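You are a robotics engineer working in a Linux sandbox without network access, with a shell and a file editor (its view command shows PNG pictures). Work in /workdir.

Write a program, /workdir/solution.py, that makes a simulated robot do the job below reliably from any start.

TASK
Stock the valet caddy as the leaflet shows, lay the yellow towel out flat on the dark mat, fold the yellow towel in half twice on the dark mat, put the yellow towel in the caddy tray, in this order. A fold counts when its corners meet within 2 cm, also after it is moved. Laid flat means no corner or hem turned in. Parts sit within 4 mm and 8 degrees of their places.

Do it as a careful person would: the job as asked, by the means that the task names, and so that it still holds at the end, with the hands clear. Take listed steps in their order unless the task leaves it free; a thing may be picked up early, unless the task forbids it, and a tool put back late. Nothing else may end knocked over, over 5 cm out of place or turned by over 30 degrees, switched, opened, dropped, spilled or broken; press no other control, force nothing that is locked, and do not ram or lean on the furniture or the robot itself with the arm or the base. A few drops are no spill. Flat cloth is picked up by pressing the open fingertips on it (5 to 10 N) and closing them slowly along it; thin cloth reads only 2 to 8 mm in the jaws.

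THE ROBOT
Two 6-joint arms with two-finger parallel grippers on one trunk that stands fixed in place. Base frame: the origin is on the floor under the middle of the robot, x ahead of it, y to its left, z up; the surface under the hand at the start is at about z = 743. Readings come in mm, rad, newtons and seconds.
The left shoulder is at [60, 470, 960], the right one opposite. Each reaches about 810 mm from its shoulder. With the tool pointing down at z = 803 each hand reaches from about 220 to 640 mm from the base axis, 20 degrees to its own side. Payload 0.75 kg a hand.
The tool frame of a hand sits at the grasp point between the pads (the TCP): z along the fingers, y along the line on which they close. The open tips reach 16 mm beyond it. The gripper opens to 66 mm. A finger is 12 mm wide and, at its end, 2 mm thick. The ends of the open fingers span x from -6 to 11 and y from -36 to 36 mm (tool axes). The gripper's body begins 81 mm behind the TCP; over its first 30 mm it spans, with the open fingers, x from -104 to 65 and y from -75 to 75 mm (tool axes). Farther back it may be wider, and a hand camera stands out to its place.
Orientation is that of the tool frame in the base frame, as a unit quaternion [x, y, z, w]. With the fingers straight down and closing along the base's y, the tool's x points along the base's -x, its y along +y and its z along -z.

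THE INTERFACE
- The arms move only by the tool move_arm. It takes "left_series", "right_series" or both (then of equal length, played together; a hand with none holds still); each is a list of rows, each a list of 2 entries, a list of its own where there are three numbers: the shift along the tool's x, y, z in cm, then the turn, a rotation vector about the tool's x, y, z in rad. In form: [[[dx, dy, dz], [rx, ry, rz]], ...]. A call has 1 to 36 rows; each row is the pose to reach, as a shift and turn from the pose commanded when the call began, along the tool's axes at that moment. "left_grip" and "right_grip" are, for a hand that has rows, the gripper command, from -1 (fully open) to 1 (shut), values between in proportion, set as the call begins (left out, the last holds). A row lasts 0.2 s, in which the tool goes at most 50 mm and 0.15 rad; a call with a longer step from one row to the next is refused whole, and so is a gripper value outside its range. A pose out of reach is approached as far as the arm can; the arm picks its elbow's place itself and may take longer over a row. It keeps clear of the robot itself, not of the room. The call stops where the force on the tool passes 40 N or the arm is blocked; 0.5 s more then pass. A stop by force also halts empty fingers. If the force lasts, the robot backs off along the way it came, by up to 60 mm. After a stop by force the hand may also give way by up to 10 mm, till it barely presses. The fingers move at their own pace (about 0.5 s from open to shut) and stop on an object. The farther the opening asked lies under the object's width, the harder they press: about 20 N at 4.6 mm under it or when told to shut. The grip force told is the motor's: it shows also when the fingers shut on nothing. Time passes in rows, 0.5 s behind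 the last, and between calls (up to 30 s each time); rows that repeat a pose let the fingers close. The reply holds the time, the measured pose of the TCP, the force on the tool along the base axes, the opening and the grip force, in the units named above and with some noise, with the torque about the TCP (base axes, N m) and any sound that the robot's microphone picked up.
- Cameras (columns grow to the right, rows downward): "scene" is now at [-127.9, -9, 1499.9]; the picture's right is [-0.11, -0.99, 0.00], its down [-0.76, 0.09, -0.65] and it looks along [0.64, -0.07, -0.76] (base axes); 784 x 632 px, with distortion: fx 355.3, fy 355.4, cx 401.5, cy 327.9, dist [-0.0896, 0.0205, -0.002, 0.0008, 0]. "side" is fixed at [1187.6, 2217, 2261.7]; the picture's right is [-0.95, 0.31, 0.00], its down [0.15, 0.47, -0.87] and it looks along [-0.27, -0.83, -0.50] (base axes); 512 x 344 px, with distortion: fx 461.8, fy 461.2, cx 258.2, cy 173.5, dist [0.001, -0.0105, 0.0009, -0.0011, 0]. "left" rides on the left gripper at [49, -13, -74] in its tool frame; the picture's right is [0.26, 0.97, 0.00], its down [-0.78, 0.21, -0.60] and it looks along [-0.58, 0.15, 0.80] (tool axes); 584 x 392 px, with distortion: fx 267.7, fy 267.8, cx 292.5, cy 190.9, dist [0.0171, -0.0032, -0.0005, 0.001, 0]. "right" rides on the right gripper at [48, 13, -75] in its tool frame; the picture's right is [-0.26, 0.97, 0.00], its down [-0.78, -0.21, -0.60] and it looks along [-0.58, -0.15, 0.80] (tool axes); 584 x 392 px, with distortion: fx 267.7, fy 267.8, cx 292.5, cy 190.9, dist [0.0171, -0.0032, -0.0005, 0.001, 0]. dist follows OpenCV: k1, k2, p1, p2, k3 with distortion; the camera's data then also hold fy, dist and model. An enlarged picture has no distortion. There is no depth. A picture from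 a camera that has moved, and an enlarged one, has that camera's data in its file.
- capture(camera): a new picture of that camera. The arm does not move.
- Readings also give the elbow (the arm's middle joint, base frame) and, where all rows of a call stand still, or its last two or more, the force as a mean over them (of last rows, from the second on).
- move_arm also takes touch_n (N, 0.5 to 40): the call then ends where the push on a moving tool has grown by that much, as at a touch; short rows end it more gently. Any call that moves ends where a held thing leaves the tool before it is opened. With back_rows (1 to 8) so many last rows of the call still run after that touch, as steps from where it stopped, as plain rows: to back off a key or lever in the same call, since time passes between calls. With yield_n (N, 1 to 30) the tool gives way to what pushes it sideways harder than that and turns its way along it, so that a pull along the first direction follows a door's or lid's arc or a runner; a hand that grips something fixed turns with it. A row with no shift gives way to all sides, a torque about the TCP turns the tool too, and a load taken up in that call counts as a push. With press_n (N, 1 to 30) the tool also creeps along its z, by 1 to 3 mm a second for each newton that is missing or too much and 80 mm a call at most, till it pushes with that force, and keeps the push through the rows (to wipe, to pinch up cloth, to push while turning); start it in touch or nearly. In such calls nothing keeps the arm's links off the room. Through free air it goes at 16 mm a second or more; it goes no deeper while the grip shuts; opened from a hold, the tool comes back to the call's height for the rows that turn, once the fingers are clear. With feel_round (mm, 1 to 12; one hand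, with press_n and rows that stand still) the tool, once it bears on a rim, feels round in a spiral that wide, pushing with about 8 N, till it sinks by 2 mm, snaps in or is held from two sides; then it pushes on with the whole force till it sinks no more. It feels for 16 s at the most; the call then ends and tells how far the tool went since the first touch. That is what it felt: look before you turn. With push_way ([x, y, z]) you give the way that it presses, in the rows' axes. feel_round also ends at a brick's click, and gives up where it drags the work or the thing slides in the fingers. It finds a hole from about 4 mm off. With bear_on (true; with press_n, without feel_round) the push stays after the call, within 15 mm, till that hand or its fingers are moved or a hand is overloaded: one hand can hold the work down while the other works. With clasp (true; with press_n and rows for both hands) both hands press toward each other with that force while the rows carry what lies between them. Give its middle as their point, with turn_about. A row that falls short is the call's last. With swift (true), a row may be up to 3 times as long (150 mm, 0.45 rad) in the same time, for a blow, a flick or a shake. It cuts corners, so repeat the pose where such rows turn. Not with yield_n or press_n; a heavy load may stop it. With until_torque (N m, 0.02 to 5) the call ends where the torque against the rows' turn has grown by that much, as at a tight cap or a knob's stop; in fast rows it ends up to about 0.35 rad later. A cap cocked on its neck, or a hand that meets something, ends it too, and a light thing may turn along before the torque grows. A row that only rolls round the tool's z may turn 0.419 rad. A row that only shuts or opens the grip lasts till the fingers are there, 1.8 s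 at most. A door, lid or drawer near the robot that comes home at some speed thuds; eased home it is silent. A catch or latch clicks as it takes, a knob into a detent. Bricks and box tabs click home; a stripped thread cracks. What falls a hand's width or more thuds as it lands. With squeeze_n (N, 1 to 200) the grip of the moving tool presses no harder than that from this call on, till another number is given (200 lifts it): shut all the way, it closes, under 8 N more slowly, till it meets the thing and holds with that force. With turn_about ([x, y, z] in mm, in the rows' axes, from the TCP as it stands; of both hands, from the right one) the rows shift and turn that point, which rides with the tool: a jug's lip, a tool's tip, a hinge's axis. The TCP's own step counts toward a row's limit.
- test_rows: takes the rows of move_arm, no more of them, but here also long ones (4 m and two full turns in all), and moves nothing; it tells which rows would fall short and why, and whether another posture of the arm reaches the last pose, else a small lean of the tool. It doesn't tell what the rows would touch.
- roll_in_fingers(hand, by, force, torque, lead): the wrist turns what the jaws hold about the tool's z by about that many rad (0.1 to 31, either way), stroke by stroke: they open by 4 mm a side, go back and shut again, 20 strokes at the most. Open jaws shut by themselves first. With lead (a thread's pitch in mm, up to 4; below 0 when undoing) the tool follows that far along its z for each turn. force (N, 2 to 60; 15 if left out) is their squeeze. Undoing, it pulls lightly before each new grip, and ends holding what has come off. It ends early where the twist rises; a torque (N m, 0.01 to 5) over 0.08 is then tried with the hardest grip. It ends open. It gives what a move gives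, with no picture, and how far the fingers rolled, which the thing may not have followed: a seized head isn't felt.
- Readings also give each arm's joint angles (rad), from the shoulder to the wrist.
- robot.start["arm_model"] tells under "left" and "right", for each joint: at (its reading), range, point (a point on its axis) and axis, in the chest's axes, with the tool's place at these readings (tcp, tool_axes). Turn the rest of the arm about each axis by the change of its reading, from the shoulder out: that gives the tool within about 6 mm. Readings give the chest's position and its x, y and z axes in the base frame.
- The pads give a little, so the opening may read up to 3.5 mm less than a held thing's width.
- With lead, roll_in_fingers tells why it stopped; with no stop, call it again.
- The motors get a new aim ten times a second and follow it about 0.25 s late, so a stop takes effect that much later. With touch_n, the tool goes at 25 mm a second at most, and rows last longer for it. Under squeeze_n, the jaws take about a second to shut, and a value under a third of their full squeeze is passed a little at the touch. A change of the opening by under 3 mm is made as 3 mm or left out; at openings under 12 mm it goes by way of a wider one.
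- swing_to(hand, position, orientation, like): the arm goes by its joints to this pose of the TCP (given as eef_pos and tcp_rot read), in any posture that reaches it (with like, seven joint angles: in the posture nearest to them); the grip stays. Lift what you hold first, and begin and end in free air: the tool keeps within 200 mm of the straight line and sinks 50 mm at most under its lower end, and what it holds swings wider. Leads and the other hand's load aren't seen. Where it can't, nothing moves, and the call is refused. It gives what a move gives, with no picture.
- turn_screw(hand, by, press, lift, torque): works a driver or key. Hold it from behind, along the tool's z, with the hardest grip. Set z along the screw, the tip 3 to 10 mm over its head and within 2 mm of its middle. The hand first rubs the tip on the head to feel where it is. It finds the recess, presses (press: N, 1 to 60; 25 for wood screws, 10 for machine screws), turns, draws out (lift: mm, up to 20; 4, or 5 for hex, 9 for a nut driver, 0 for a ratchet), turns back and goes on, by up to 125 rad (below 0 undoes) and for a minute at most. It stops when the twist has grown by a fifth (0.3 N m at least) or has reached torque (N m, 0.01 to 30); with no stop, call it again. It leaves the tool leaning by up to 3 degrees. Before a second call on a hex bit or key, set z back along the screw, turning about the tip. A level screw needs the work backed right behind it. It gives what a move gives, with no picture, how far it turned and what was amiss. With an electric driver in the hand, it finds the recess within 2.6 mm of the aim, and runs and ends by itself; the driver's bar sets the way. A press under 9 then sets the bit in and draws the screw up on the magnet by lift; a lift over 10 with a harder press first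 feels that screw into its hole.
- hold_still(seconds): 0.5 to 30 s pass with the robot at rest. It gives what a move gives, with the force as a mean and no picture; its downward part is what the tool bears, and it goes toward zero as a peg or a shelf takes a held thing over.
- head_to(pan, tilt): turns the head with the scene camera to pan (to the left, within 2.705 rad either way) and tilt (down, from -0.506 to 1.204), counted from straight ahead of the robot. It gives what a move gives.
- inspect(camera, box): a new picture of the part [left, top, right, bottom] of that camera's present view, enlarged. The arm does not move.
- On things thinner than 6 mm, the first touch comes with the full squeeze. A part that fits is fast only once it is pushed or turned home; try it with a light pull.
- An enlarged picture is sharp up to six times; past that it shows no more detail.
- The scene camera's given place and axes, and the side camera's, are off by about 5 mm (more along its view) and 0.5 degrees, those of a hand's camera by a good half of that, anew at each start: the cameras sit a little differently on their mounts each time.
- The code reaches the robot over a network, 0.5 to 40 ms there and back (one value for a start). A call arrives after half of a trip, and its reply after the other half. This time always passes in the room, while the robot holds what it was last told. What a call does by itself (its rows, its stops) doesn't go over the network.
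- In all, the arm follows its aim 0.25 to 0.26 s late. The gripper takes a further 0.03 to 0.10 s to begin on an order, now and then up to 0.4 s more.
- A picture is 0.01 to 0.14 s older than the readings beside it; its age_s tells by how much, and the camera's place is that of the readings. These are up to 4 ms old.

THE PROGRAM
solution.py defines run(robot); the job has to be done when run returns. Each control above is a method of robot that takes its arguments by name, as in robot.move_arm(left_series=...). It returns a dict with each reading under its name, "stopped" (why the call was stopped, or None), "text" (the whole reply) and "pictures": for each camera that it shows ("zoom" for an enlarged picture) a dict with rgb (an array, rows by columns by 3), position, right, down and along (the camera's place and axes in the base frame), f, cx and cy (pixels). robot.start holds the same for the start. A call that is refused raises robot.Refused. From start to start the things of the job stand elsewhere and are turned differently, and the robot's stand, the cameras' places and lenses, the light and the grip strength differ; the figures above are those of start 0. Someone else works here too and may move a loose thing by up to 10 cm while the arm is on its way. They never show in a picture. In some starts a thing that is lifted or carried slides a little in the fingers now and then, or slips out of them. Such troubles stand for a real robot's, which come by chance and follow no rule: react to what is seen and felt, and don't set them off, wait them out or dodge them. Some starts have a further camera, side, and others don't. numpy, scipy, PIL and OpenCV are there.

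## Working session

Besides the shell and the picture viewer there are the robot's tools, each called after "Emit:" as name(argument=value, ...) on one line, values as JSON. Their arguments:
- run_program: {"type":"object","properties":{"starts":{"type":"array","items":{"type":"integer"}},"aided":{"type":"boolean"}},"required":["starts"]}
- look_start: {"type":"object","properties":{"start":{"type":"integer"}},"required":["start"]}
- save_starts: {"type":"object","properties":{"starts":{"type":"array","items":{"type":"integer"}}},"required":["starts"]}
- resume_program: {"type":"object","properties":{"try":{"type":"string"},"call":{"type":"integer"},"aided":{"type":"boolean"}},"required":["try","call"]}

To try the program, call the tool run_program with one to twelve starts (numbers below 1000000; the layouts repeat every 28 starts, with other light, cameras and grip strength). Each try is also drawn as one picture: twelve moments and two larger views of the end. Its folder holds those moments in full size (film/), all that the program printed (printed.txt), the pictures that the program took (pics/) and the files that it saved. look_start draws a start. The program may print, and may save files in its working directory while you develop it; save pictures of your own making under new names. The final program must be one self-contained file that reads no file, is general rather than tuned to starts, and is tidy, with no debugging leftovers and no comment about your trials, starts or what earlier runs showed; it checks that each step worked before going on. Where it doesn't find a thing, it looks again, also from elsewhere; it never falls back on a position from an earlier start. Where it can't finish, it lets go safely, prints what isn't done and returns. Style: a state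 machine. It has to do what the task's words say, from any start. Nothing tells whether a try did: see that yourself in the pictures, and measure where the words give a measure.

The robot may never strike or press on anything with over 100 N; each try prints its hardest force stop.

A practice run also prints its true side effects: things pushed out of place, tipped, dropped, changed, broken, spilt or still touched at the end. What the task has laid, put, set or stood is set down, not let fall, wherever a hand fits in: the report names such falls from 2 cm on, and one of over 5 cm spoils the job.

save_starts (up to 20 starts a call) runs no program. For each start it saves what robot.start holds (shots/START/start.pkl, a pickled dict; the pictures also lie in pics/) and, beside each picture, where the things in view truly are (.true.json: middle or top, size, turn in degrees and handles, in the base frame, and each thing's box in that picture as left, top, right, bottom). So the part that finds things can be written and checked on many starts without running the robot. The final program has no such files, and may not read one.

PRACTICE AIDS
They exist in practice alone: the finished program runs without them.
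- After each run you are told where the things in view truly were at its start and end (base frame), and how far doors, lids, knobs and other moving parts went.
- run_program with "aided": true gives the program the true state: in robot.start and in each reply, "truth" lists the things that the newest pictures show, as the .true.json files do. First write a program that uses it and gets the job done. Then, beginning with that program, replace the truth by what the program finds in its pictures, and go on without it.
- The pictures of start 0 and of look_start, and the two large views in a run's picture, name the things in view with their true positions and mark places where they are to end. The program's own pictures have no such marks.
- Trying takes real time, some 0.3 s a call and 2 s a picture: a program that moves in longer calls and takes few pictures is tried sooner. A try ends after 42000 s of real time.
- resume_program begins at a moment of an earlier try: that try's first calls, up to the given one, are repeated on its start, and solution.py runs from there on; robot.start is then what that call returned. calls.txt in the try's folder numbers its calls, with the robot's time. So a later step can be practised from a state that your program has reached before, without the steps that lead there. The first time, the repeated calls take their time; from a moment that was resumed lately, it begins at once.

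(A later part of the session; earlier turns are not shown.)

```bash
cd /workdir && cat dev/hooks.py dev/lib.py dev/b.sh dev/build.py dev/mkres.py dev/dry2.py; ls dev exp; cat exp/full.py
```

```text
# ---- development hooks
import pickle as _pickle, time as _time, os as _os, traceback as _tb
class Dev:
    cur=None; first=0
    def __init__(s,robot):
        s._r=robot; s.start=robot.start; s.Refused=robot.Refused; s.n=0; s.t=robot.start.get('time',0); s.t0=_time.time()
        s.f=open('log.txt','w'); s.T={}; s.calls=open('calls.pkl','wb'); Dev.cur=s; s._note('start',{},robot.start); s.k=0; s.pics=[]
        _os.makedirs('dbg',exist_ok=True)
    def _note(s,name,kw,r):
        for t in r.get('truth') or []: s.T[t['name']]=t
        s.t=r.get('time',s.t)
        _pickle.dump((s.n,name,kw,{k:v for k,v in r.items() if k!='pictures'}),s.calls); s.calls.flush()
    def __getattr__(s,name):
        def call(**kw):
            s.n+=1; r=getattr(s._r,name)(**kw); s._note(name,kw,r)
            extra=[l for l in r['text'].split('\n') if any(w in l for w in ('stopped','reach','sound','heard','left the','slip','thud','click')) and 'as much as was asked' not in l]
            if extra and name!='test_rows': trace('   !',name,' | '.join(extra)[:260])
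            return r
        return call
def _fmt(a):
    if isinstance(a,np.ndarray): return str(np.round(a.astype(float),1 if np.abs(a).max(initial=0)>5 else 2).tolist()).replace(' ','')
    if isinstance(a,(float,np.floating)): return '%.2f'%a
    if isinstance(a,(list,tuple)): return '['+','.join(_fmt(x) for x in a)+']'
    return str(a)
def trace(*a):
    s=Dev.cur; print(f'[{s.n+Dev.first} {s.t:.0f}s {_time.time()-s.t0:.0f}r]',*[_fmt(x) for x in a],file=s.f,flush=True)
def keep(tag,obj=None,**kw):
    """saves views (as png + pickle) or other objects"""
    s=Dev.cur; s.k+=1; base=f'dbg/{s.k:03d}_{tag}'
    def pack(o):
        if isinstance(o,View):
            d=dict(o.__dict__); d['rgb']=cv2.imencode('.png',o.rgb)[1]; d['free']=cv2.imencode('.png',o.free.astype(np.uint8))[1]
            return ('View',{k:v for k,v in d.items() if k in('rgb','free','origin','axes','lens','distortion','size','joints','eye')})
        if isinstance(o,(Frame,Place)): return (type(o).__name__,dict(o.__dict__))
        if isinstance(o,Arm): return o.name
        if isinstance(o,(list,tuple)): return [pack(x) for x in o]
        if isinstance(o,dict): return {pack(k):pack(x) for k,x in o.items()}
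        return o
    _pickle.dump(dict(obj=pack(obj),truth=dict(s.T),n=s.n,**pack(kw)),open(base+'.pkl','wb'))
def refresh_truth():
    s=Dev.cur; s.capture(camera='scene'); return s.T
def snap(tag,c,h):
    """scene zoom for my own eyes"""
    s=Dev.cur; v=View(s.start['pictures']['scene']) if 'scene' in s.start['pictures'] else getattr(s,'_sv',None) if '_sv' in s.__dict__ else None
    if v is None: v=s._sv=View(s.capture(camera='scene')['pictures']['scene'])
    P=np.array([[c[0]+a*h[0],c[1]+b*h[1],c[2]+e*h[2]] for a in (-1,1) for b in (-1,1) for e in (-1,1)])
    uv=v.project(P); lo=np.maximum(uv.min(0),0); hi=np.minimum(uv.max(0),[783,631])
    z=View(s.inspect(camera='scene',box=[int(lo[0]),int(lo[1]),int(hi[0]),int(hi[1])])['pictures']['zoom']); keep(tag,z); return z
def guarded(fn):
    def run(robot):
        d=Dev(robot)
        try: fn(d)
        except Exception: trace('CRASH',_tb.format_exc()[-900:]); print('CRASH',_tb.format_exc()[-200:])
        trace('end')
    return run
def report(part):
    if not Dev.cur.T: return
    T=refresh_truth(); t=T['valet caddy']; F=Frame(np.array(t['centre'][:2]),math.radians(t['yaw']))
    trace('RESULT',part.colour,F.local(T[part.name]['centre']),T[part.name]['centre'][2],T[part.name]['tilt'],t['centre'])
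def towel(tag=''):
    T=refresh_truth(); t=T['yellow towel']; c=np.array(t['own_corners'])
    trace('TOWEL',tag,c,'open',t['lies_open'],'top',t['top_z'],{k:v for k,v in t.items() if k not in('name','centre','corners','top_z','own_corners','lies_open','box')})
    return c
def save_job(job,name='job'):
    rig=job.rig
    d=dict(start={k:v for k,v in Dev.cur.start.items() if k!='pictures'},arms=[dict(offsets=a.offsets,mount=a.mount,lag=a.lag,gains=a.gains) for a in rig.arms],
           mat=(job.mat.origin,job.mat.yaw),caddy=(job.caddy.origin,job.caddy.yaw) if job.caddy else None,n=Dev.cur.n,first=Dev.first)
    _pickle.dump(d,open(name+'.pkl','wb')); trace('SAVED',name)
def scene(mat,tag,z=800.,h=(260,330,80)): return snap(tag,at(mat.origin+[0,40],z),h)
def jaws(rig,arm,tag='jaws'):
    if not Dev.jaws: return
    u,w=(292+(35 if arm.name=='left' else -35)*0,150)
    z=rig._true_view(arm,Dev.cur.inspect(camera=arm.name,box=[u-110,w-100,u+110,w+120])['pictures']['zoom']); keep(tag,z)
Dev.jaws=True
def fold_dist(c):
    d=length(c[:,None]-c[None]); return np.round(d[np.triu_indices(4,1)])
def closeup(rig,arm,p,tag='close',half=45):
    try:
        pl=arm.viewpoints(p,260,HOVER_Z-20)[0]; rig.travel(arm,pl,height=HOVER_Z,opening=FULL_OPENING,pause=2)
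    except (Trouble,IndexError) as t: trace('no closeup',t); return
    v=rig.look(arm); P=np.array(p)+half*np.array([[1,1,0],[1,-1,0],[-1,1,0],[-1,-1,0],[0,0,.6]]); keep(tag,rig.enlarge(arm,v,P),p=p)
"""offline access to the program's code and to kept data"""
import glob,pickle,sys,os,json
import numpy as np, cv2
sys.path.insert(0,'/workdir/dev')
from common import truth,start,loadpic,grid
np.set_printoptions(linewidth=200,suppress=True,precision=2)
def trace(*a): pass
def keep(*a,**k): pass
for _f in sorted(glob.glob('/workdir/src/*.py')): exec(compile(open(_f).read(),_f,'exec'),globals())
def unpack(o):
    if isinstance(o,tuple) and len(o)==2 and isinstance(o[0],str):
        if o[0]=='View':
            v=View.__new__(View); v.__dict__.update(o[1]); v.rgb=cv2.imdecode(v.rgb,1); v.free=cv2.imdecode(v.free,0)>0; return v
        if o[0] in('Frame','Place'): return globals()[o[0]](**o[1])
    if isinstance(o,list): return [unpack(x) for x in o]
    if isinstance(o,dict): return {k:unpack(x) for k,x in o.items()}
    return o
def load(f): return unpack(pickle.load(open(f,'rb')))
def kept(run,tag): return [load(f) for f in sorted(glob.glob(f'{run}/dbg/*_{tag}.pkl'))]
def calls(run):
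    out=[]; f=open(run+'/calls.pkl','rb')
    while True:
        try: out.append(pickle.load(f))
        except Exception: return out
def runs(n): return sorted(glob.glob(f'/workdir/runs/{n:03d}_*'),key=lambda r:int(r.split('start')[-1].split('_')[0]) if r.split('start')[-1].split('_')[0].isdigit() else 0)
class FakeRobot:
    def __init__(s,st): s.start=st
#!/bin/bash
# b.sh exp1 exp2 ... : concatenates experiments and builds
cd /workdir; rm -f /tmp/exp.py; for f in "$@"; do cat exp/$f.py >> /tmp/exp.py; done; python3 dev/build.py /tmp/exp.py
"""build.py [exp.py|final]  -> /workdir/solution.py"""
import sys,glob,re
mode=sys.argv[1]
src=''.join(open(f).read() for f in sorted(glob.glob('/workdir/src/*.py')))
if mode=='final':
    src='\n'.join(l for l in src.split('\n') if not l.rstrip().endswith('# dev')).rstrip()+'\n'
else:
    src+='\n'+open('/workdir/dev/hooks.py').read()+'\n'+open(mode).read()
compile(src,'solution.py','exec')
open('/workdir/solution.py','w').write(src)
"""mkres.py run:call ... -> exp/res.py, the calibration that resumed experiments need"""
from lib import *
import base64
out=[]
for a in sys.argv[1:]:
    run,call=a.split(':'); r='/workdir/runs/'+run; d=pickle.load(open(r+'/job.pkl','rb'))
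    off=d.get('first',0)
    rep=[c[3] for c in calls(r) if c[0]+off<=int(call) and 'left_eef_pos' in c[3]][-1]
    st={k:d['start'][k] for k in ('arm_model','chest position')}
    out.append(dict(key=np.r_[rep['left_eef_pos'],rep['right_eef_pos']],start=st,arms=d['arms'],mat=d['mat'],caddy=d['caddy'],call=int(call),name=a))
open('/workdir/exp/res.py','w').write('''
import base64 as _b
_RES=_pickle.loads(_b.b64decode(%r))
def resumed(robot,cls):
    s=robot.start; d=min(_RES,key=lambda d:length(d['key']-np.r_[s['left_eef_pos'],s['right_eef_pos']]))
    robot.start={**s,**d['start'],'pictures':{n:robot.capture(camera=n)['pictures'][n] for n in ('left','right')}}
    job=cls(robot); Dev.first=d['call']; job.resume_name=d['name']; trace('RESUMED',d['name'])
    for a,c in zip(job.rig.arms,d['arms']): a.offsets,a.mount,a.gains=c['offsets'],c['mount'],c['gains']
    job.mat=Frame(*d['mat']); job.caddy=Frame(*d['caddy']); save_job(job)
    return job
'''%base64.b64encode(pickle.dumps(out)))
"""dry2.py [-v] [-f] layouts.. : kinematic dry run of the towel states (-f: from the flat towel on)"""
from mock import *
import lib,traceback
g=vars(lib); nop=lambda *a,**k:None
g.update(towel=lambda *a:np.zeros((4,3)),scene=nop,jaws=nop,snap=nop,closeup=nop,fold_dist=nop,trace=lambda *a:print(*a) if '-v' in sys.argv else None)
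def rect(c,w,h,a=0.): return Frame(np.array(c,float),a).world(np.array([[1,1],[-1,1],[-1,-1],[1,-1]])*[w/2,h/2])
let_lie0,brush0=let_lie,g.get('brush_off')
for n in [int(a) for a in sys.argv[1:] if a.isdigit()]:
    var=int(os.environ.get('VAR',1+2*(n%20))); g['VARIANT']=lambda j:var; off=np.array(eval(os.environ.get('OFF','0,0')),float)
    job=make(n); rig=job.rig; L,R=rig.arms; job.locate_caddy=lambda *a:rig.rest(R)
    mp=job.meeting_points
    def meet(way,alongs,offsets):
        h=between_hands(rig); w=span(rig)+50; e=h+150*way; a=bearing(way); rig.polys=[rect(e-80*way,160,w,a)]
        return mp(way,alongs,offsets)
    job.meeting_points=meet
    st=State.FIND_TOWEL; c=job.mat.world([110,370]); rig.polys=[c+np.array([[-160,0],[-60,-100],[80,-70],[80,70],[-60,100]])]; seq=[]
    if '-f' in sys.argv: rig.polys=[rect(job.towel_spot+off,320,320)]; job.left_at=job.towel_spot; job.towel=1
    g['let_lie']=let_lie0
    try:
        while st is not State.DONE and len(seq)<16:
            rig.state=st.name
            if st is State.DOUBLE: h=L.place.tip[:2]; rig.polys=[h+np.array([[0,0],[-90,-310],[0,-400],[90,-310]])]; rig.taut=330
            if st is State.TAKE_SECOND: h=L.place.tip[:2]; rig.polys=[h+np.array([[0,0],[-215,-215],[0,-430]])]
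            if st is State.SPREAD: rig.taut=258; rig.polys=[rect(job.towel_spot+off,320,320)]
            if st is State.STOW:
                def ll(r,o): r.polys=[rect(job.caddy.world(TRAY_MIDDLE),160,160,job.caddy.yaw)]; let_lie0(r,o)
                g['let_lie']=ll
            seq.append(st.name); st=getattr(job,st.name.lower())()
        print(n,LAYOUTS[n][0],var,'ok',len(seq),round(rig.maxlean,2))
    except Exception as e:
        tb=traceback.extract_tb(sys.exc_info()[2]); print(n,LAYOUTS[n][0],var,seq[-1],repr(e)[:150],[(f.name,f.lineno) for f in tb[1:4]])
    for k,v in rig.worst.items():
        if v[0]<{'hands':6,'deck':5,'parts':15}[k[0]]: print('    ',k,v)
    sys.stdout.flush()
dev:
__pycache__
align.py
b.sh
build.py
common.py
design.py
dry.py
dry2.py
edit.py
explib.py
f1.py
fing.py
fitcal.py
fric.py
g1.py
g2.py
hooks.py
lag.py
lag2.py
layouts.pkl
lib.py
mkres.py
mock.py
plot.py
show.py
sl.py
stiff.py
t.py
t_black.py
t_black2.py
t_cal.py
t_hover.py
t_kit.py
t_seat.py
tl.py
v1.py
v2.py
v3.py
v4.py
v5.py
vclose.py
vheap.py
vheld.py
vhover.py
vj.py
vmix.py
vout.py

exp:
base.py
c1.py
c2.py
cl.py
cm.py
e1.py
e2.py
e2b.py
e3.py
e4.py
e5.py
full.py
p1.py
res.py
s1.py
s2.py
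s3.py
s4.py
s5.py
s6.py
s7.py
s8.py
stock.py
t1.py
t2.py
tw.py
def main(robot): run_job(Job(robot),State.CALIBRATE)
run=guarded(main)
```

```bash
cd /workdir && cat dev/vj.py dev/vout.py exp/tw.py; ls runs | tail -30; cd dev; python3 vj.py 6 260 260 46 27,18,0:rough,smooth
```

```text
"""vj.py cols w h run start:tag:idx,.. ..."""
from vout import *
cols,w,h=map(int,sys.argv[1:4]); ims=[];lab=[]; n=int(sys.argv[4])
for a in sys.argv[5:]:
    s,t,*sel=a.split(':')
    for r in runs(n):
        if s!='all' and r.split('start')[-1] not in s.split(','): continue
        ks=[k for tt in t.split(',') for k in kept(r,tt)]; ks.sort(key=lambda k:k['n'])
        if sel and '-' in sel[0][1:] and ',' not in sel[0]: lo,hi=map(int,sel[0].split('-')); ks=[k for k in ks if lo<=k['n']<=hi]
        elif sel: ks=[ks[int(i)] for i in sel[0].split(',') if -len(ks)<=int(i)<len(ks)]
        for k in ks: ims.append(k['obj'].rgb); lab.append(r.split('start')[-1]+' '+str(k['n']))
grid(ims,cols,'/workdir/view/a.png',size=(w,h),labels=lab)
from lib import *
def ortho(views,low,n,z=744.5):
    g=at(plan_grid(low,low+n,1.0),z); tot=np.zeros(g.shape); W=np.zeros(g.shape[:2])
    for v in views:
        r=g-v.origin; st=-unit(r)[...,2]; w=v.sees(g)*(st>0.6)*(400*st/length(r))**12
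        tot+=w[...,None]*v.sample(v.rgb,g); W+=w
    return (tot/(W[...,None]+1e-30)).astype(np.uint8)
def draw(views,around,tr=None,n=520,marks=True):
    o=Outline(views,np.array(around,float)); 
    c=(o.border.min(0)+o.border.max(0))/2 if len(o.border) else np.array(around[:2],float)
    low=np.round(c)-n//2; im=np.ascontiguousarray(ortho(views,low,n)[::-1,::-1])
    px=lambda p:(int(round(n-1-(p[1]-low[1]))),int(round(n-1-(p[0]-low[0]))))
    if marks and len(o.border):
        for p in o.border[::4]: cv2.circle(im,px(p),0,(255,0,0),-1)
        for k in o.corners()[:6]:
            for w,r in zip(k.ways,k.runs): cv2.line(im,px(k.point),px(k.point+w*20),(0,0,255),1)
            cv2.putText(im,'%.1f'%k.flaw,px(k.point-k.inward*22+[-5,12]),0,0.5,(0,255,255),1,cv2.LINE_AA)
    if tr is not None:
        for i,p in enumerate(tr['yellow towel']['own_corners']): cv2.circle(im,px(p),4,(255,0,255),1); cv2.putText(im,'%d:%d'%(i,p[2]-743),px(np.array(p)+[8,-8,0]),0,0.4,(255,255,255),1,cv2.LINE_AA)
    return im,o
if __name__=='__main__':
    n=int(sys.argv[1]); cols=int(sys.argv[2]); sz=int(sys.argv[3]); sel=sys.argv[4].split(',') if len(sys.argv)>4 and sys.argv[4]!='all' else None; which=list(map(int,sys.argv[5].split(','))) if len(sys.argv)>5 else None
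    ims=[];lab=[]
    for r in runs(n):
        s=r.split('start')[-1]
        if sel and s not in sel: continue
        ks=kept(r,'scan')
        for i,k in enumerate(ks):
            if which and i not in which and i-len(ks) not in which: continue
            im,o=draw(k['obj'],k['around'],k['truth'] if 'yellow towel' in k['truth'] else None); ims.append(im); lab.append(f"{s} #{i} n{k['n']} v{len(k['obj'])} a{o.area/SIDE**2:.2f}")
    grid(ims,cols,'/workdir/view/a.png',size=(sz,sz),labels=lab)
def main(robot): run_job(resumed(robot,Job),State.FIND_TOWEL)
run=guarded(main)
040_start24
040_start25
041_start15
042_start16
043_start23
044_start1
044_start11
044_start12
044_start16
044_start18
044_start22
044_start25
044_start26
044_start3
044_start4
044_start5
044_start7
045_start1
046_start0
046_start10
046_start12
046_start18
046_start19
046_start2
046_start22
046_start27
046_start3
046_start5
046_start6
046_start9
```

View /workdir/view/a.png

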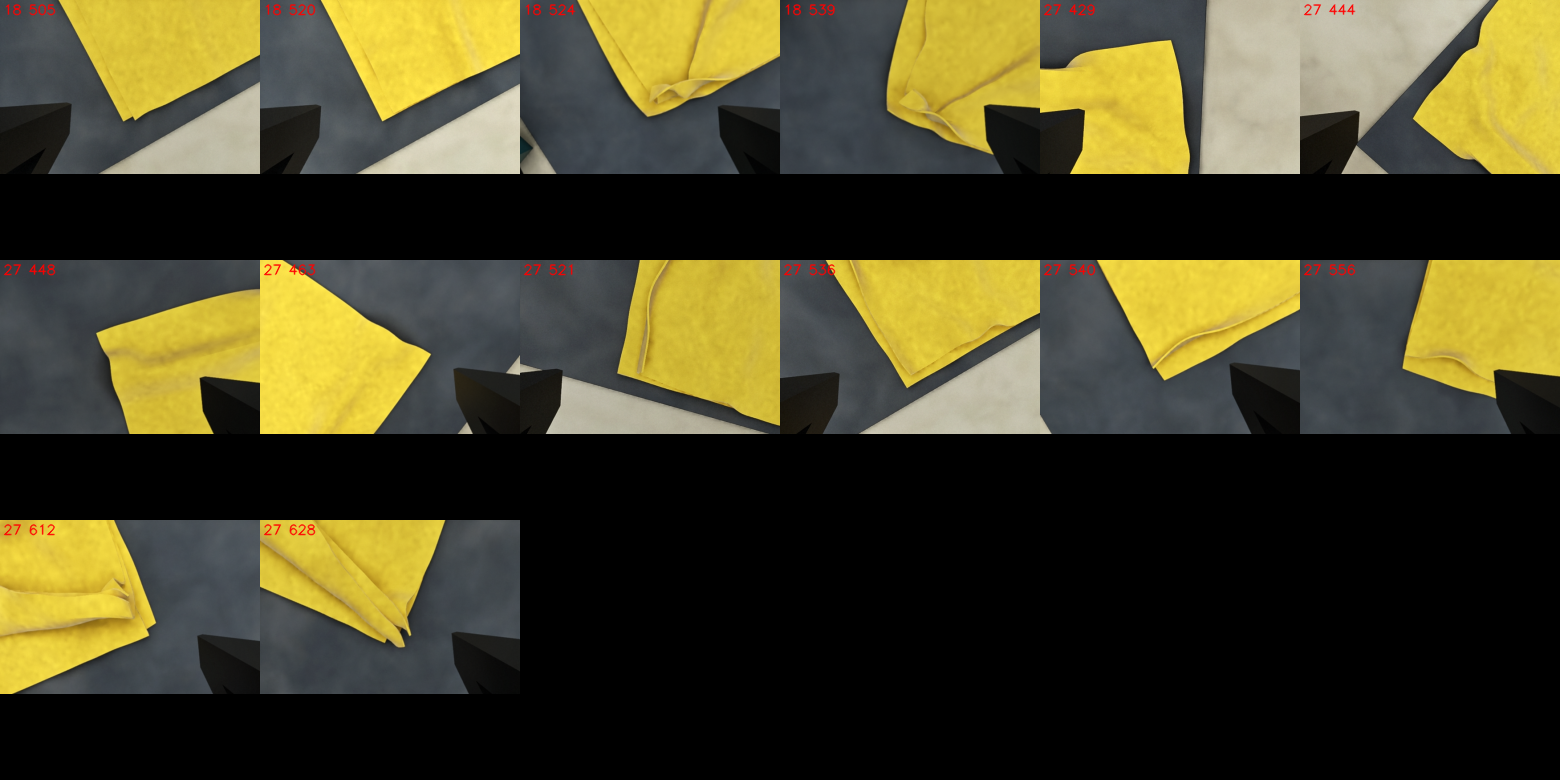

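```bash
cd /workdir/dev; python3 vj.py 6 260 260 46 27,18:jaws
```

```text
(no output)
```

View /workdir/view/a.png

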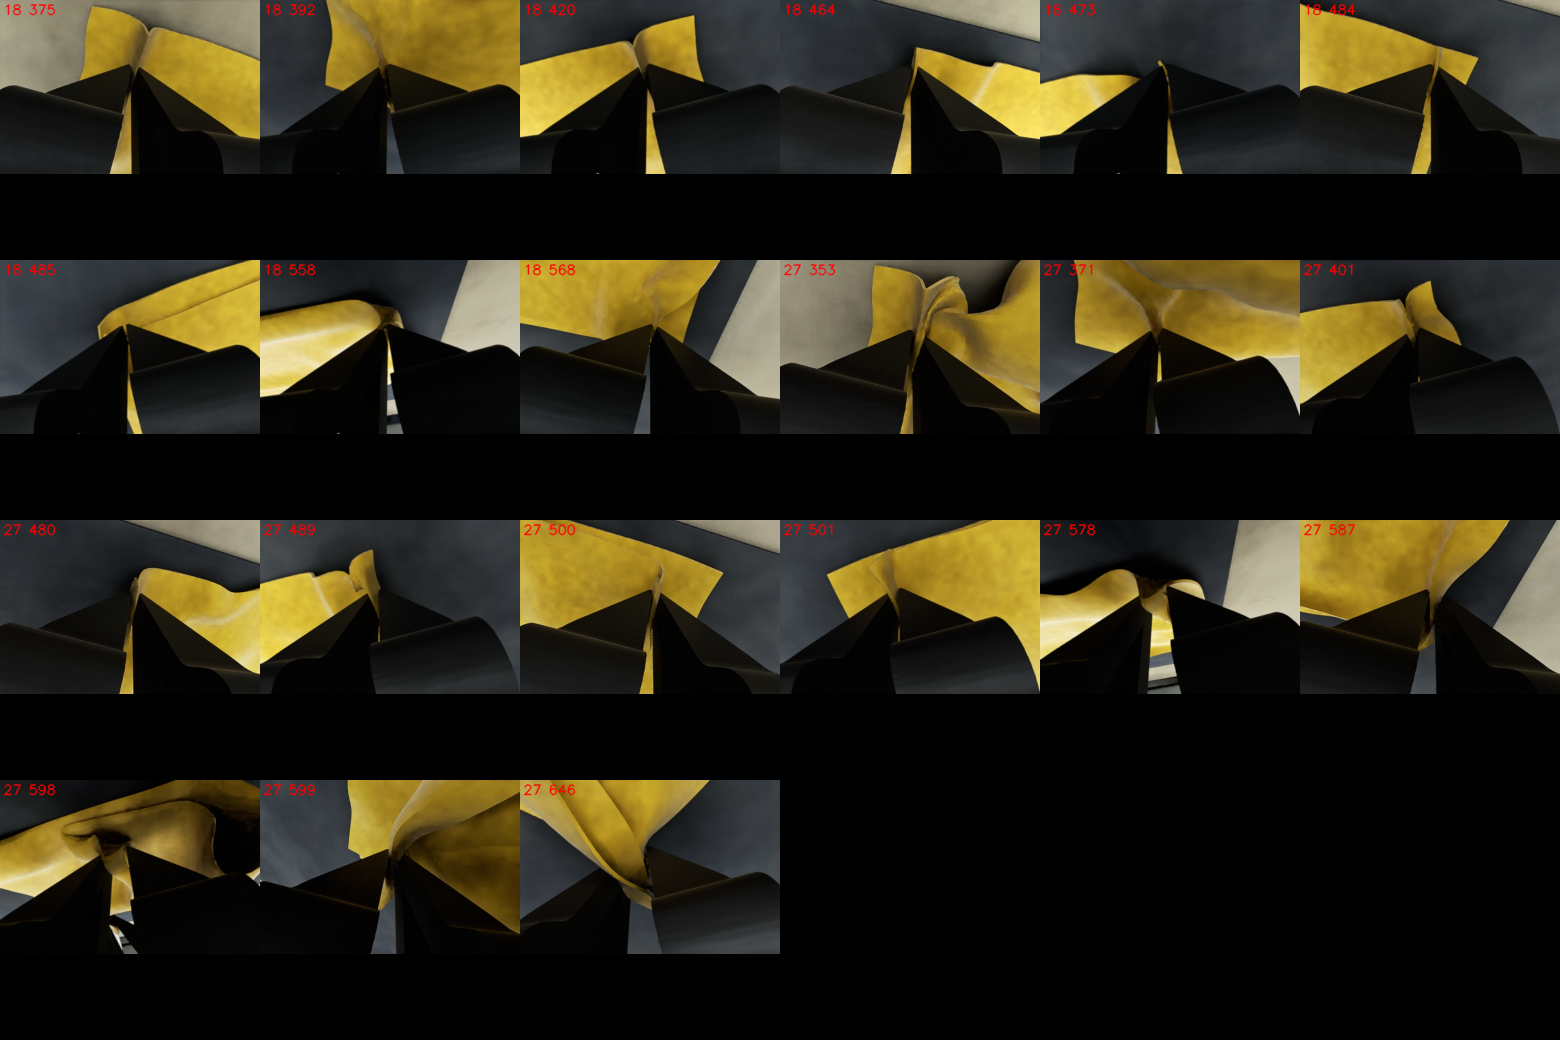

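```bash
cd /workdir; for s in 18 27 0 6 9 10 22 12 5 3 2; do echo "== $s"; grep -A400 "== FOLD_ONCE" runs/046_start$s/log.txt | grep -E "VARIANT|pinched|corner|FOLD |FOLD1|FOLD2|TROUBLE" | cut -c1-150 | head -24; done; grep "==" runs/046_start27/log.txt | cut -c1-50 | tr '\n' ' '
```

```text
== 18
[453 730s 1192r] VARIANT 0 grasp 19.00 brush 0
[462 749s 1217r]   pinched [323.9,64.2,745.9] 2.00
[464 750s 1221r]   corner [302.2,91.1] [304.5,89.3] held [324.5,67.6]
[471 763s 1265r]   pinched [315.3,-217.3,744.8] 2.50
[473 764s 1269r]   corner [297.4,-237.8] [299.0,-237.0] held [320.8,-215.9]
[501 807s 1342r] FOLD rough [306.0,300.0,10.0,17.0,309.0,303.0]
[548 884s 1476r] FOLD1 [306.0,301.0,10.0,14.0,305.0,300.0]
[548 884s 1476r] VARIANT 0 grasp 19.00 brush 0
[556 902s 1509r]   pinched [363.6,71.4,754.8] 10.60
[558 902s 1513r]   corner [338.6,83.2] [336.3,84.1] held [365.2,63.0]
[566 916s 1561r]   pinched [484.3,58.9,746.3] 17.40
[568 917s 1565r]   corner [501.0,74.2] [500.1,72.6] held [481.7,49.9]
[570 920s 1578r] TROUBLE a move ended early: a hand fell short
== 27
[470 760s 1248r] VARIANT 34 grasp 27.00 brush 0
[478 779s 1275r]   pinched [315.4,64.4,744.9] 2.30
[480 780s 1277r]   corner [290.5,91.2] [299.7,96.4] held [320.9,65.6]
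[487 794s 1327r]   pinched [326.0,-192.3,745.1] 2.30
[489 794s 1331r]   corner [295.6,-221.3] [302.7,-220.1] held [328.8,-195.0]
[518 844s 1425r] FOLD rough [304.0,306.0,19.0,21.0,300.0,300.0]
[568 921s 1555r] FOLD1 [305.0,306.0,13.0,13.0,299.0,299.0]
[568 921s 1555r] VARIANT 34 grasp 27.00 brush 0
[576 938s 1583r]   pinched [342.0,73.0,752.1] 9.40
[578 939s 1587r]   corner [314.1,91.1] [314.0,92.4] held [342.0,66.0]
[585 952s 1629r]   pinched [453.6,60.7,745.2] 5.10
[587 953s 1632r]   corner [474.0,90.2] [473.1,88.6] held [450.8,57.7]
[609 982s 1724r] FOLD rough [42.0,41.0,4.0,10.0,40.0,39.0]
[633 1015s 1805r] FOLD2 [23.0,26.0,11.0,10.0,17.0,19.0]
[637 1021s 1812r] VARIANT stow 0
[644 1037s 1840r]   pinched [488.6,-92.0,743.7] 10.10
[647 1038s 1846r] FOLD held [12.0,14.0,10.0,4.0,22.0,24.0]
[649 1043s 1867r] FOLD hung [278.0,291.0,13.0,20.0,290.0,302.0]
[655 1058s 1927r] FOLD in [242.0,254.0,13.0,12.0,245.0,257.0]
== 0
== 6
[599 953s 1503r] VARIANT 8 grasp 19.00 brush 0
[607 970s 1525r]   pinched [323.7,195.9,745.4] 1.90
[609 972s 1528r]   corner [301.7,222.4] [302.5,226.6] held [324.7,199.1]
[617 986s 1572r]   pinched [318.9,-63.8,746.3] 2.30
[619 987s 1575r]   corner [299.2,-90.1] [300.7,-91.3] held [324.0,-66.0]
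[647 1030s 1654r] FOLD rough [312.0,307.0,27.0,44.0,305.0,296.0]
[697 1110s 1802r] FOLD1 [312.0,305.0,42.0,25.0,302.0,295.0]
[697 1110s 1802r] VARIANT 8 grasp 19.00 brush 0
[705 1127s 1832r]   pinched [356.6,-90.6,751.8] 3.40
[707 1128s 1838r]   corner [326.6,-102.7] [324.2,-100.6] held [355.9,-84.8]
[715 1142s 1889r]   pinched [458.4,-85.1,747.5] 2.30
[717 1143s 1894r]   corner [473.5,-108.7] [472.8,-106.5] held [454.3,-83.7]
[722 1148s 1916r] TROUBLE the towel's other hem is not to be seen
== 9
== 10
[501 797s 1329r] VARIANT 5 grasp 19.00 brush 1
[509 816s 1352r]   pinched [307.1,74.8,745.3] 2.30
[511 818s 1357r]   corner [292.0,97.9] [292.1,99.1] held [313.6,75.2]
[518 830s 1396r]   pinched [310.9,-197.9,745.5] 0.50
[520 831s 1398r] TROUBLE the fingers did not catch the towel
== 22
== 12
== 5
== 3
== 2
[571 920s 1597r] VARIANT 33 grasp 19.00 brush 0
[579 939s 1620r]   pinched [331.2,51.8,743.9] 2.20
[581 940s 1623r]   corner [313.5,86.5] [304.6,88.5] held [334.9,57.3]
[588 952s 1664r]   pinched [322.5,-207.2,744.9] 1.70
[590 954s 1669r]   corner [303.6,-225.8] [304.7,-214.0] held [328.1,-207.4]
[618 997s 1753r] FOLD rough [313.0,316.0,25.0,10.0,302.0,304.0]
[667 1074s 1888r] FOLD1 [314.0,315.0,17.0,14.0,305.0,306.0]
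[667 1074s 1888r] VARIANT 33 grasp 19.00 brush 0
[675 1091s 1919r]   pinched [375.3,76.6,751.6] 2.20
[677 1092s 1924r]   corner [349.9,91.2] [349.3,91.3] held [375.9,69.8]
[684 1104s 1961r]   pinched [497.1,67.2,744.8] 2.80
[686 1105s 1964r]   corner [508.9,89.1] [509.0,88.1] held [491.3,63.4]
[691 1110s 1983r] TROUBLE the towel's other hem is not to be seen
[0 0s 0r] == CALIBRATE [36 63s 77r] == READ_LEAFLET [39 68s 82r] == FIND_CADDY [44 77s 91r] == FIND_PARTS [52 84s 102r] == NEXT_PART [52 84s 102r] == HAND_OVER [69 114s 138r] == SEAT_PART [94 153s 183r] == NEXT_PART [94 153s 183r] == HAND_OVER [112 180s 215r] == SEAT_PART [134 220s 266r] == NEXT_PART [134 220s 266r] == HAND_OVER [152 251s 301r] == SEAT_PART [174 287s 345r] == NEXT_PART [174 287s 345r] == HAND_OVER [190 309s 368r] == SEAT_PART [212 343s 411r] == NEXT_PART [212 343s 411r] == HAND_OVER [228 368s 438r] == SEAT_PART [251 406s 485r] == NEXT_PART [251 406s 485r] == HAND_OVER [269 430s 514r] == SEAT_PART [292 467s 556r] == NEXT_PART [292 467s 556r] == HAND_OVER [310 495s 587r] == SEAT_PART [332 530s 629r] == NEXT_PART [332 530s 629r] == CHECK_STOCK [339 541s 642r] == FIND_TOWEL [344 546s 648r] == DRAW_OUT [357 578s 746r] == DOUBLE [387 627s 909r] == TAKE_SECOND [401 649s 984r] == SPREAD [417 679s 1111r] == FIND_TOWEL [425 692s 1125r] == SMOOTH [463 754s 1240r] == FIND_TOWEL [470 760s 1248r] == FOLD_ONCE [568 921s 1555r] == FOLD_AGAIN [633 1015s 1805r] == STOW 
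```

```bash
cd /workdir; ls -lt exp | head -30; ls runs | head -70 | tr '\n' ' '; cat exp/s8.py | cut -c1-220; ls *.md notes* 2>/dev/null
```

```text
total 124
-rw-r--r-- 1 agent agent  1712 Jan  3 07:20 p1.py
-rw-r--r-- 1 agent agent 11624 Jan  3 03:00 res.py
-rw-r--r-- 1 agent agent  3250 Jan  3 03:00 t2.py
-rw-r--r-- 1 agent agent  1327 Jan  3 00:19 t1.py
-rw-r--r-- 1 agent agent   774 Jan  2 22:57 s8.py
-rw-r--r-- 1 agent agent  2204 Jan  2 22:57 cm.py
-rw-r--r-- 1 agent agent  2941 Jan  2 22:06 s6.py
-rw-r--r-- 1 agent agent  1579 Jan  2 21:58 s7.py
-rw-r--r-- 1 agent agent   939 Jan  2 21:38 s5.py
-rw-r--r-- 1 agent agent   753 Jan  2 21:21 s4.py
-rw-r--r-- 1 agent agent  2596 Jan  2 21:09 s3.py
-rw-r--r-- 1 agent agent  1066 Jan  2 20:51 s2.py
-rw-r--r-- 1 agent agent    80 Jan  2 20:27 tw.py
-rw-r--r-- 1 agent agent    71 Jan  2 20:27 full.py
-rw-r--r-- 1 agent agent   735 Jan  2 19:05 s1.py
-rw-r--r-- 1 agent agent  4395 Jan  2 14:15 c2.py
-rw-r--r-- 1 agent agent   488 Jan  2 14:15 stock.py
-rw-r--r-- 1 agent agent  1738 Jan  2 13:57 c1.py
-rw-r--r-- 1 agent agent  1671 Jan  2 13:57 cl.py
-rw-r--r-- 1 agent agent   213 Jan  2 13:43 e5.py
-rw-r--r-- 1 agent agent   473 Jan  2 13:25 e4.py
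-rw-r--r-- 1 agent agent   635 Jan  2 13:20 e3.py
-rw-r--r-- 1 agent agent  5603 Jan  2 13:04 e2.py
-rw-r--r-- 1 agent agent  5029 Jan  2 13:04 e2b.py
-rw-r--r-- 1 agent agent   574 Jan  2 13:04 base.py
-rw-r--r-- 1 agent agent  2086 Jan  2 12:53 e1.py
004_start0 005_start1 005_start10 005_start2 005_start29 005_start3 005_start31 005_start4 005_start5 005_start6 005_start7 005_start8 005_start9 006_start1 006_start6 010_start1 011_start0 011_start1 011_start2 011_start3 012_start3 012_start4 012_start5 012_start6 012_start8 012_start9 013_start3 013_start5 013_start8 014_start3 015_start3 016_start11 016_start12 016_start13 016_start3 016_start5 016_start8 017_start3 018_start0 018_start1 018_start2 018_start6 018_start8 018_start9 019_start0 019_start1 019_start12 019_start3 019_start5 019_start6 020_start3 021_start3 022_start3 023_start3 024_start3 025_start3 026_start3 027_start3 028_start3 029_start3 030_start3 031_start3 032_start3 033_start3 034_start3 035_start3 036_start3 037_start3 038_start3 039_start3 def main(robot):
    job=resumed(robot,Job); rig=job.rig; L,R=rig.arms
    pinch(rig,L,place_at(L,np.array([284,92.]),X,CLOTH_Z,-1.57)); pinch(rig,R,place_at(R,np.array([289,-113.]),X,CLOTH_Z,1.57))
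    drop=255.; top=MAT_Z+drop+35; w=span(rig)-2; end=np.array([275.,-10]); start=end+[drop+55,0]; mid=(L.place.tip+R.place.tip)/2
    lead(rig,abreast(rig,[at(mid[:2]+[120,0],top-90),at(start,top)],w),pause=4); towel('hang'); [jaws(rig,a) for a in rig.arms]
    tr=laying2(start,-X,drop,55.,22.); tr=np.vstack([tr,tr[-1]+[10,0,-16]])
    lead(rig,abreast(rig,tr,w),speed=110); towel('laid')
    unpinch(rig,{a:-40*X for a in rig.arms}); towel('open')
    closeup(rig,R,[255,-125,748],1.0,[0,0.2],170,55); scan(rig,rig.arms,np.array([390.,0])); towel('end')
run=guarded(main)
```

```bash
cd /workdir; grep -n "def fold" -A45 src_044/90* | cut -c1-170 | head -120
```

```text
181:    def fold_once(self):
182-        """Lifts the towel by the middles of its side hems, so that it hangs doubled, turns it a
183-        quarter and lays it down with the fold to the right."""
184-        rig, (left, right) = self.rig, self.rig.arms
185-        corners = self.towel.quad()
186-        trace('quad', corners)  # dev
187-        for arm, (far, near) in ((left, corners[[0, 1]]), (right, corners[[3, 2]])):
188-            hem = unit(far - near)
189-            middle = (far + near) / 2 + FOLD_BIAS * hem - arm.side * FOLD_INSET * across(hem)
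190-            pinch(rig, arm, pinch_place(arm, middle, hem, CLOTH_Z, -math.pi / 2))
191-        self.left_at = spot = np.array([self.towel_spot[0], max(self.mat.origin[1] - 110, -100)])
192-        track = laying(spot - 65 * LEFTWARD, -LEFTWARD, SIDE / 2 - PINCH_OPENING / 2 + 5, 70.0, 7.0)
193-        lead(rig, abreast(rig, [at(between_hands(rig), track[0, 2])], span(rig) - 2), speed=100)
194-        width = stretch(rig, SIDE - FOLD_INSET)
195-        middles = np.linspace(at(between_hands(rig), track[0, 2]), track[0], 7)[1:]
196-        ways = heading(np.linspace(math.pi / 2, math.pi, 7)[1:])
197-        yaws = {arm: arm.place.yaw + math.pi / 2 for arm in rig.arms}
198-        lead(rig, abreast(rig, middles, width, ways), yaws, {left: 0.35 * AHEAD}, pause=4)
199-        towel('hangf1'); trace(span(rig), width)  # dev
200-        lead(rig, abreast(rig, track[1:], width, -AHEAD), leans={arm: 0.45 * LEFTWARD for arm in rig.arms}, speed=90)
201-        trace(span(rig), width)  # dev
202-        let_lie(rig, {arm: -LEFTWARD for arm in rig.arms})
203-        strip = self.seek_towel()
204-        trace('FOLD1', fold_dist(towel('fold1')))  # dev
205-        if not strip.measures(np.tile([SIDE, SIDE / 2], 2) + 2 * FRINGE, 25, 25, 25):
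206-            raise Trouble("the first fold is not even")
207-        return State.FOLD_AGAIN
208-
209:    def fold_again(self):
210-        """Lifts the doubled towel by the middles of its long edges and lays it down again."""
211-        rig, (left, right) = self.rig, self.rig.arms
212-        corners = self.towel.quad()
213-        way = unit(corners[0] - corners[1] + corners[3] - corners[2])
214-        hems, fold, outward = corners[:2].mean(0), corners[2:].mean(0), across(way)
215-        rig.rest(right)  # dev
216-        closeup(rig, left, at(hems, CLOTH_Z), -1.57, [0, -0.25], 150, 45, 'edge')  # dev
217-        press_down(rig, right, pinch_place(right, fold + 16 * outward, way, CLOTH_Z + 2, math.pi / 2, 0.7), PINCH_OPENING)
218-        place = pinch_place(left, hems - 12 * outward, outward, CLOTH_Z, 0.0)  # dev
219-        if VARIANT(self) // 2 % 2 and place:  # dev
220-            scoop(rig, left, place, -outward)  # dev
221-        else:  # dev
222-            press_down(rig, left, pinch_place(left, hems - 26 * outward, way, CLOTH_Z + 2, -math.pi / 2, 0.3), PINCH_OPENING)  # dev
223-            rig.press({left: -12 * outward}, PRESS, rows=6); jaws(rig, left)  # dev
224-            rig.go({left: left.place.shifted(14 * UP)}, speed=50)  # dev
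225-            place = pinch_place(left, hems - 10 * outward, way, CLOTH_Z, -math.pi / 2, 0.3)  # dev
226-            for h in (12, 3): rig.move({left: left.place.with_tip(place.tip + h * UP)}, speed=40, pause=2)  # dev
227-            land(rig, left); jaws(rig, left); towel('peeled'); close_on(rig, left)  # dev
228-        close_on(rig, right)
229-        leans = {arm: arm.place.lean for arm in rig.arms}
230-        self.left_at = spot = np.array([max(self.mat.origin[0] - 80, 400), between_hands(rig)[1]])
231-        track = laying(spot + 65 * AHEAD, AHEAD, SIDE / 2 - PINCH_OPENING / 2 + 5, 70.0, 9.0)
232-        width = span(rig)
233-        lead(rig, abreast(rig, [at(between_hands(rig), track[0, 2]), track[0]], width), leans=leans, speed=90, pause=3)
234-        towel('hangf2'); scene(self.mat, 'p_hangf2', 830., (200, 200, 100))  # dev
235-        lead(rig, abreast(rig, track[1:], width), leans={arm: lean - 0.3 * AHEAD for arm, lean in leans.items()}, speed=80)
236-        let_lie(rig, {arm: unit(AHEAD + arm.side * LEFTWARD) for arm in rig.arms})
237-        packet = self.seek_towel()
238-        trace('FOLD2', fold_dist(towel('fold2')))  # dev
239-        rig.rest(right); closeup(rig, left, at(self.towel.quad()[1], CLOTH_Z), -0.8, [0, 0], 150, 45, 'stack')  # dev
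240-        if not packet.measures(SIDE / 2 + 2 * FRINGE, 35, 35, 35):
241-            raise Trouble("the second fold is not even")
242-        return State.STOW
243-
244-    def stow(self):
245-        """Takes the folded towel by its fold and draws it over the tray's wall into the tray."""
246-        rig, arm = self.rig, self.rig.right
247-        rig.rest(rig.left)
248-        self.locate_caddy()
249-        corners = self.towel.quad()
250-        inward = unit(corners[1] - corners[0] + corners[2] - corners[3])
251-        place = pinch_place(arm, corners[[0, 3]].mean(0) + 14 * inward, inward, CLOTH_Z + 3, math.pi / 2)
252-        if place is None:
253-            raise Trouble("the folded towel is out of reach")
254-        options = []
```

```bash
cd /workdir; for r in runs/03[5-9]_* runs/04[0-5]_*; do l=$(grep -E "FOLD[12] |TOWEL scan|TROUBLE the (first|second|fin)" $r/log.txt | sed -E 's/^\[[^]]*\] //; s/TOWEL scan .* open ([0-9.]+).*/o\1/; s/\.0//g; s/TROUBLE the//' | tr '\n' ' ' | cut -c1-330); echo "$(basename $r): $l"; done; cat exp/t2.py | cut -c1-200 | head -40
```

```text
035_start3: 
036_start3: 
037_start3: 
038_start3: 
039_start3: 
040_start14: o0.29 o0.94 o0.87 o0.95 
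040_start15: o0.29 o0.93 o0.90 o0.91 
040_start16: o0.28 o0.93 o0.88 o0.95 
040_start17: 
040_start18: 
040_start19: o0.29 o0.96 o0.90  fingers did not catch the towel 
040_start20: 
040_start21: o0.30 o0.98 o0.88 o0.95 
040_start22: 
040_start23: o0.33 o0.91 o0.87 o0.89 
040_start24: o0.32 
040_start25: o0.29 o0.90 o0.86 o0.90 
041_start15: 
042_start16: 
043_start23: 
044_start1: o0.24 o0.98 o0.98 o0.97 
044_start11: o0.27 o0.96 FOLD1 [304,332,24,29,287,315] FOLD2 [107,67,25,44,90,48] 
044_start12: 
044_start16: o0.28 o0.94 o0.95 o0.90 o0.94 FOLD1 [306,331,27,38,281,306] FOLD2 [85,30,26,55,75,26] 
044_start18: 
044_start22: o0.23  fingers did not catch the towel o0.31 o0.53 o0.97 o0.97 
044_start25: o0.29 o0.93  fingers did not catch the towel o0.37 o0.91 o0.92 
044_start26: o0.29  fingers did not catch the towel o0.27  fingers did not catch the towel o0.26 o0.75 o0.75 
044_start3: 
044_start4: o0.31 o0.94 o0.99 o0.96 FOLD1 [303,308,13,19,310,316] FOLD2 [49,34,33,22,55,51] 
044_start5: 
044_start7: o0.34 o0.97 o0.97 o0.97 FOLD1 [313,318,8,5,312,316] FOLD2 [25,30,7,11,20,25] 
045_start1: 
Dev.jaws=True
def look(job,tag,around=None):
    job.towel=scan(job.rig,job.rig.arms,job.towel.middle if job.towel else job.towel_spot); towel(tag); return job.lies_flat(job.towel)
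def hem_of(job,inward):
    q=job.towel.quad(); return (q[[1,2]] if inward[0]>0 else q[[0,3]])
def drag(job,way,dist):
    rig=job.rig; hem=hem_of(job,-way); along=unit(hem[1]-hem[0])
    for arm,c in zip(rig.arms,hem):
        p=c+arm.side*62*along-22*way
        press_down(rig,arm,pinch_place(arm,p,along,CLOTH_Z,0.0,0.35*way[0]),PINCH_OPENING)
    rig.press({a:dist*way for a in rig.arms},PRESS,rows=14); trace('dragged',*[(a.place.tip,a.force) for a in rig.arms])
    rig.go({a:a.within_reach(a.place.shifted(50*UP)) for a in rig.arms},speed=70)
def respread(job,inward,mode):
    rig=job.rig; hem=hem_of(job,inward); alongs={}
    for arm,c,o in zip(rig.arms,hem,hem[::-1]):
        along=unit(o-c); inw=across(along)*np.sign(across(along)@inward)
        if mode=='A': pinch(rig,arm,pinch_place(arm,c+38*inw+52*along,inw,CLOTH_Z,-arm.side*1.57))
        if mode=='B': pinch(rig,arm,pinch_place(arm,c+14*inw+38*along,along,CLOTH_Z,0.))
        if mode=='C':
            press_down(rig,arm,pinch_place(arm,c+10*inw+18*along,inw,CLOTH_Z,-arm.side*1.57),40.); close_on(rig,arm,20*inw)
    drop={'A':HEM_DROP,'B':SIDE-25,'C':SIDE-30}[mode]; rest={'A':54,'B':14,'C':25}[mode]
    middle=np.array([405. if inward[0]>0 else 410.,job.towel_spot[1]])
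    end=middle-(SIDE/2-rest)*inward; track=laying(end,-inward,drop,50.,22. if mode=='A' else 12.)
    track[:,0]=np.maximum(track[:,0],200)
    top,w=track[0,2],span(rig)-8; way=unit((rig.left.place.tip-rig.right.place.tip)[:2])
    lead(rig,abreast(rig,[at(between_hands(rig)+60*inward,top)],w,way)); lead(rig,abreast(rig,[at(middle,top)],w))
    w=stretch(rig,w+22); lead(rig,abreast(rig,track[:1],w),pause=4); towel('hang'+mode); scene(job.mat,'p_hang',900.,(120,220,150)); [jaws(rig,a) for a in rig.arms]
    lead(rig,abreast(rig,track[1:],w),speed=110); towel('laid'+mode); scene(job.mat,'p_laid',760.,(220,220,40))
    if mode=='A': unpinch(rig,{a:-inward for a in rig.arms})
    if mode=='B':
        rig.go({a:a.place.with_tip(at(a.place.tip[:2]-a.side*6*LEFTWARD,CLOTH_Z+6)) for a in rig.arms},speed=40,pause=1)
        for a in rig.arms: land(rig,a); jaws(rig,a)
        rig.press({a:a.side*27*LEFTWARD for a in rig.arms},PRESS,rows=6,opening=54.); [jaws(rig,a) for a in rig.arms]
        rig.go({a:a.within_reach(a.place.shifted(50*UP)) for a in rig.arms},speed=70)
    if mode=='C':
        rig.go({a:a.place.with_tip(at(a.place.tip[:2]-4*inward,CLOTH_Z+5)) for a in rig.arms},speed=40,pause=1)
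        rig.stay(rig.arms,3,opening=14.); [jaws(rig,a) for a in rig.arms]
        rig.go({a:a.place.shifted(at(-45*inward,2.)) for a in rig.arms},speed=50); [jaws(rig,a) for a in rig.arms]
        rig.go({a:a.within_reach(a.place.shifted(50*UP)) for a in rig.arms},speed=70)
def main(robot):
```

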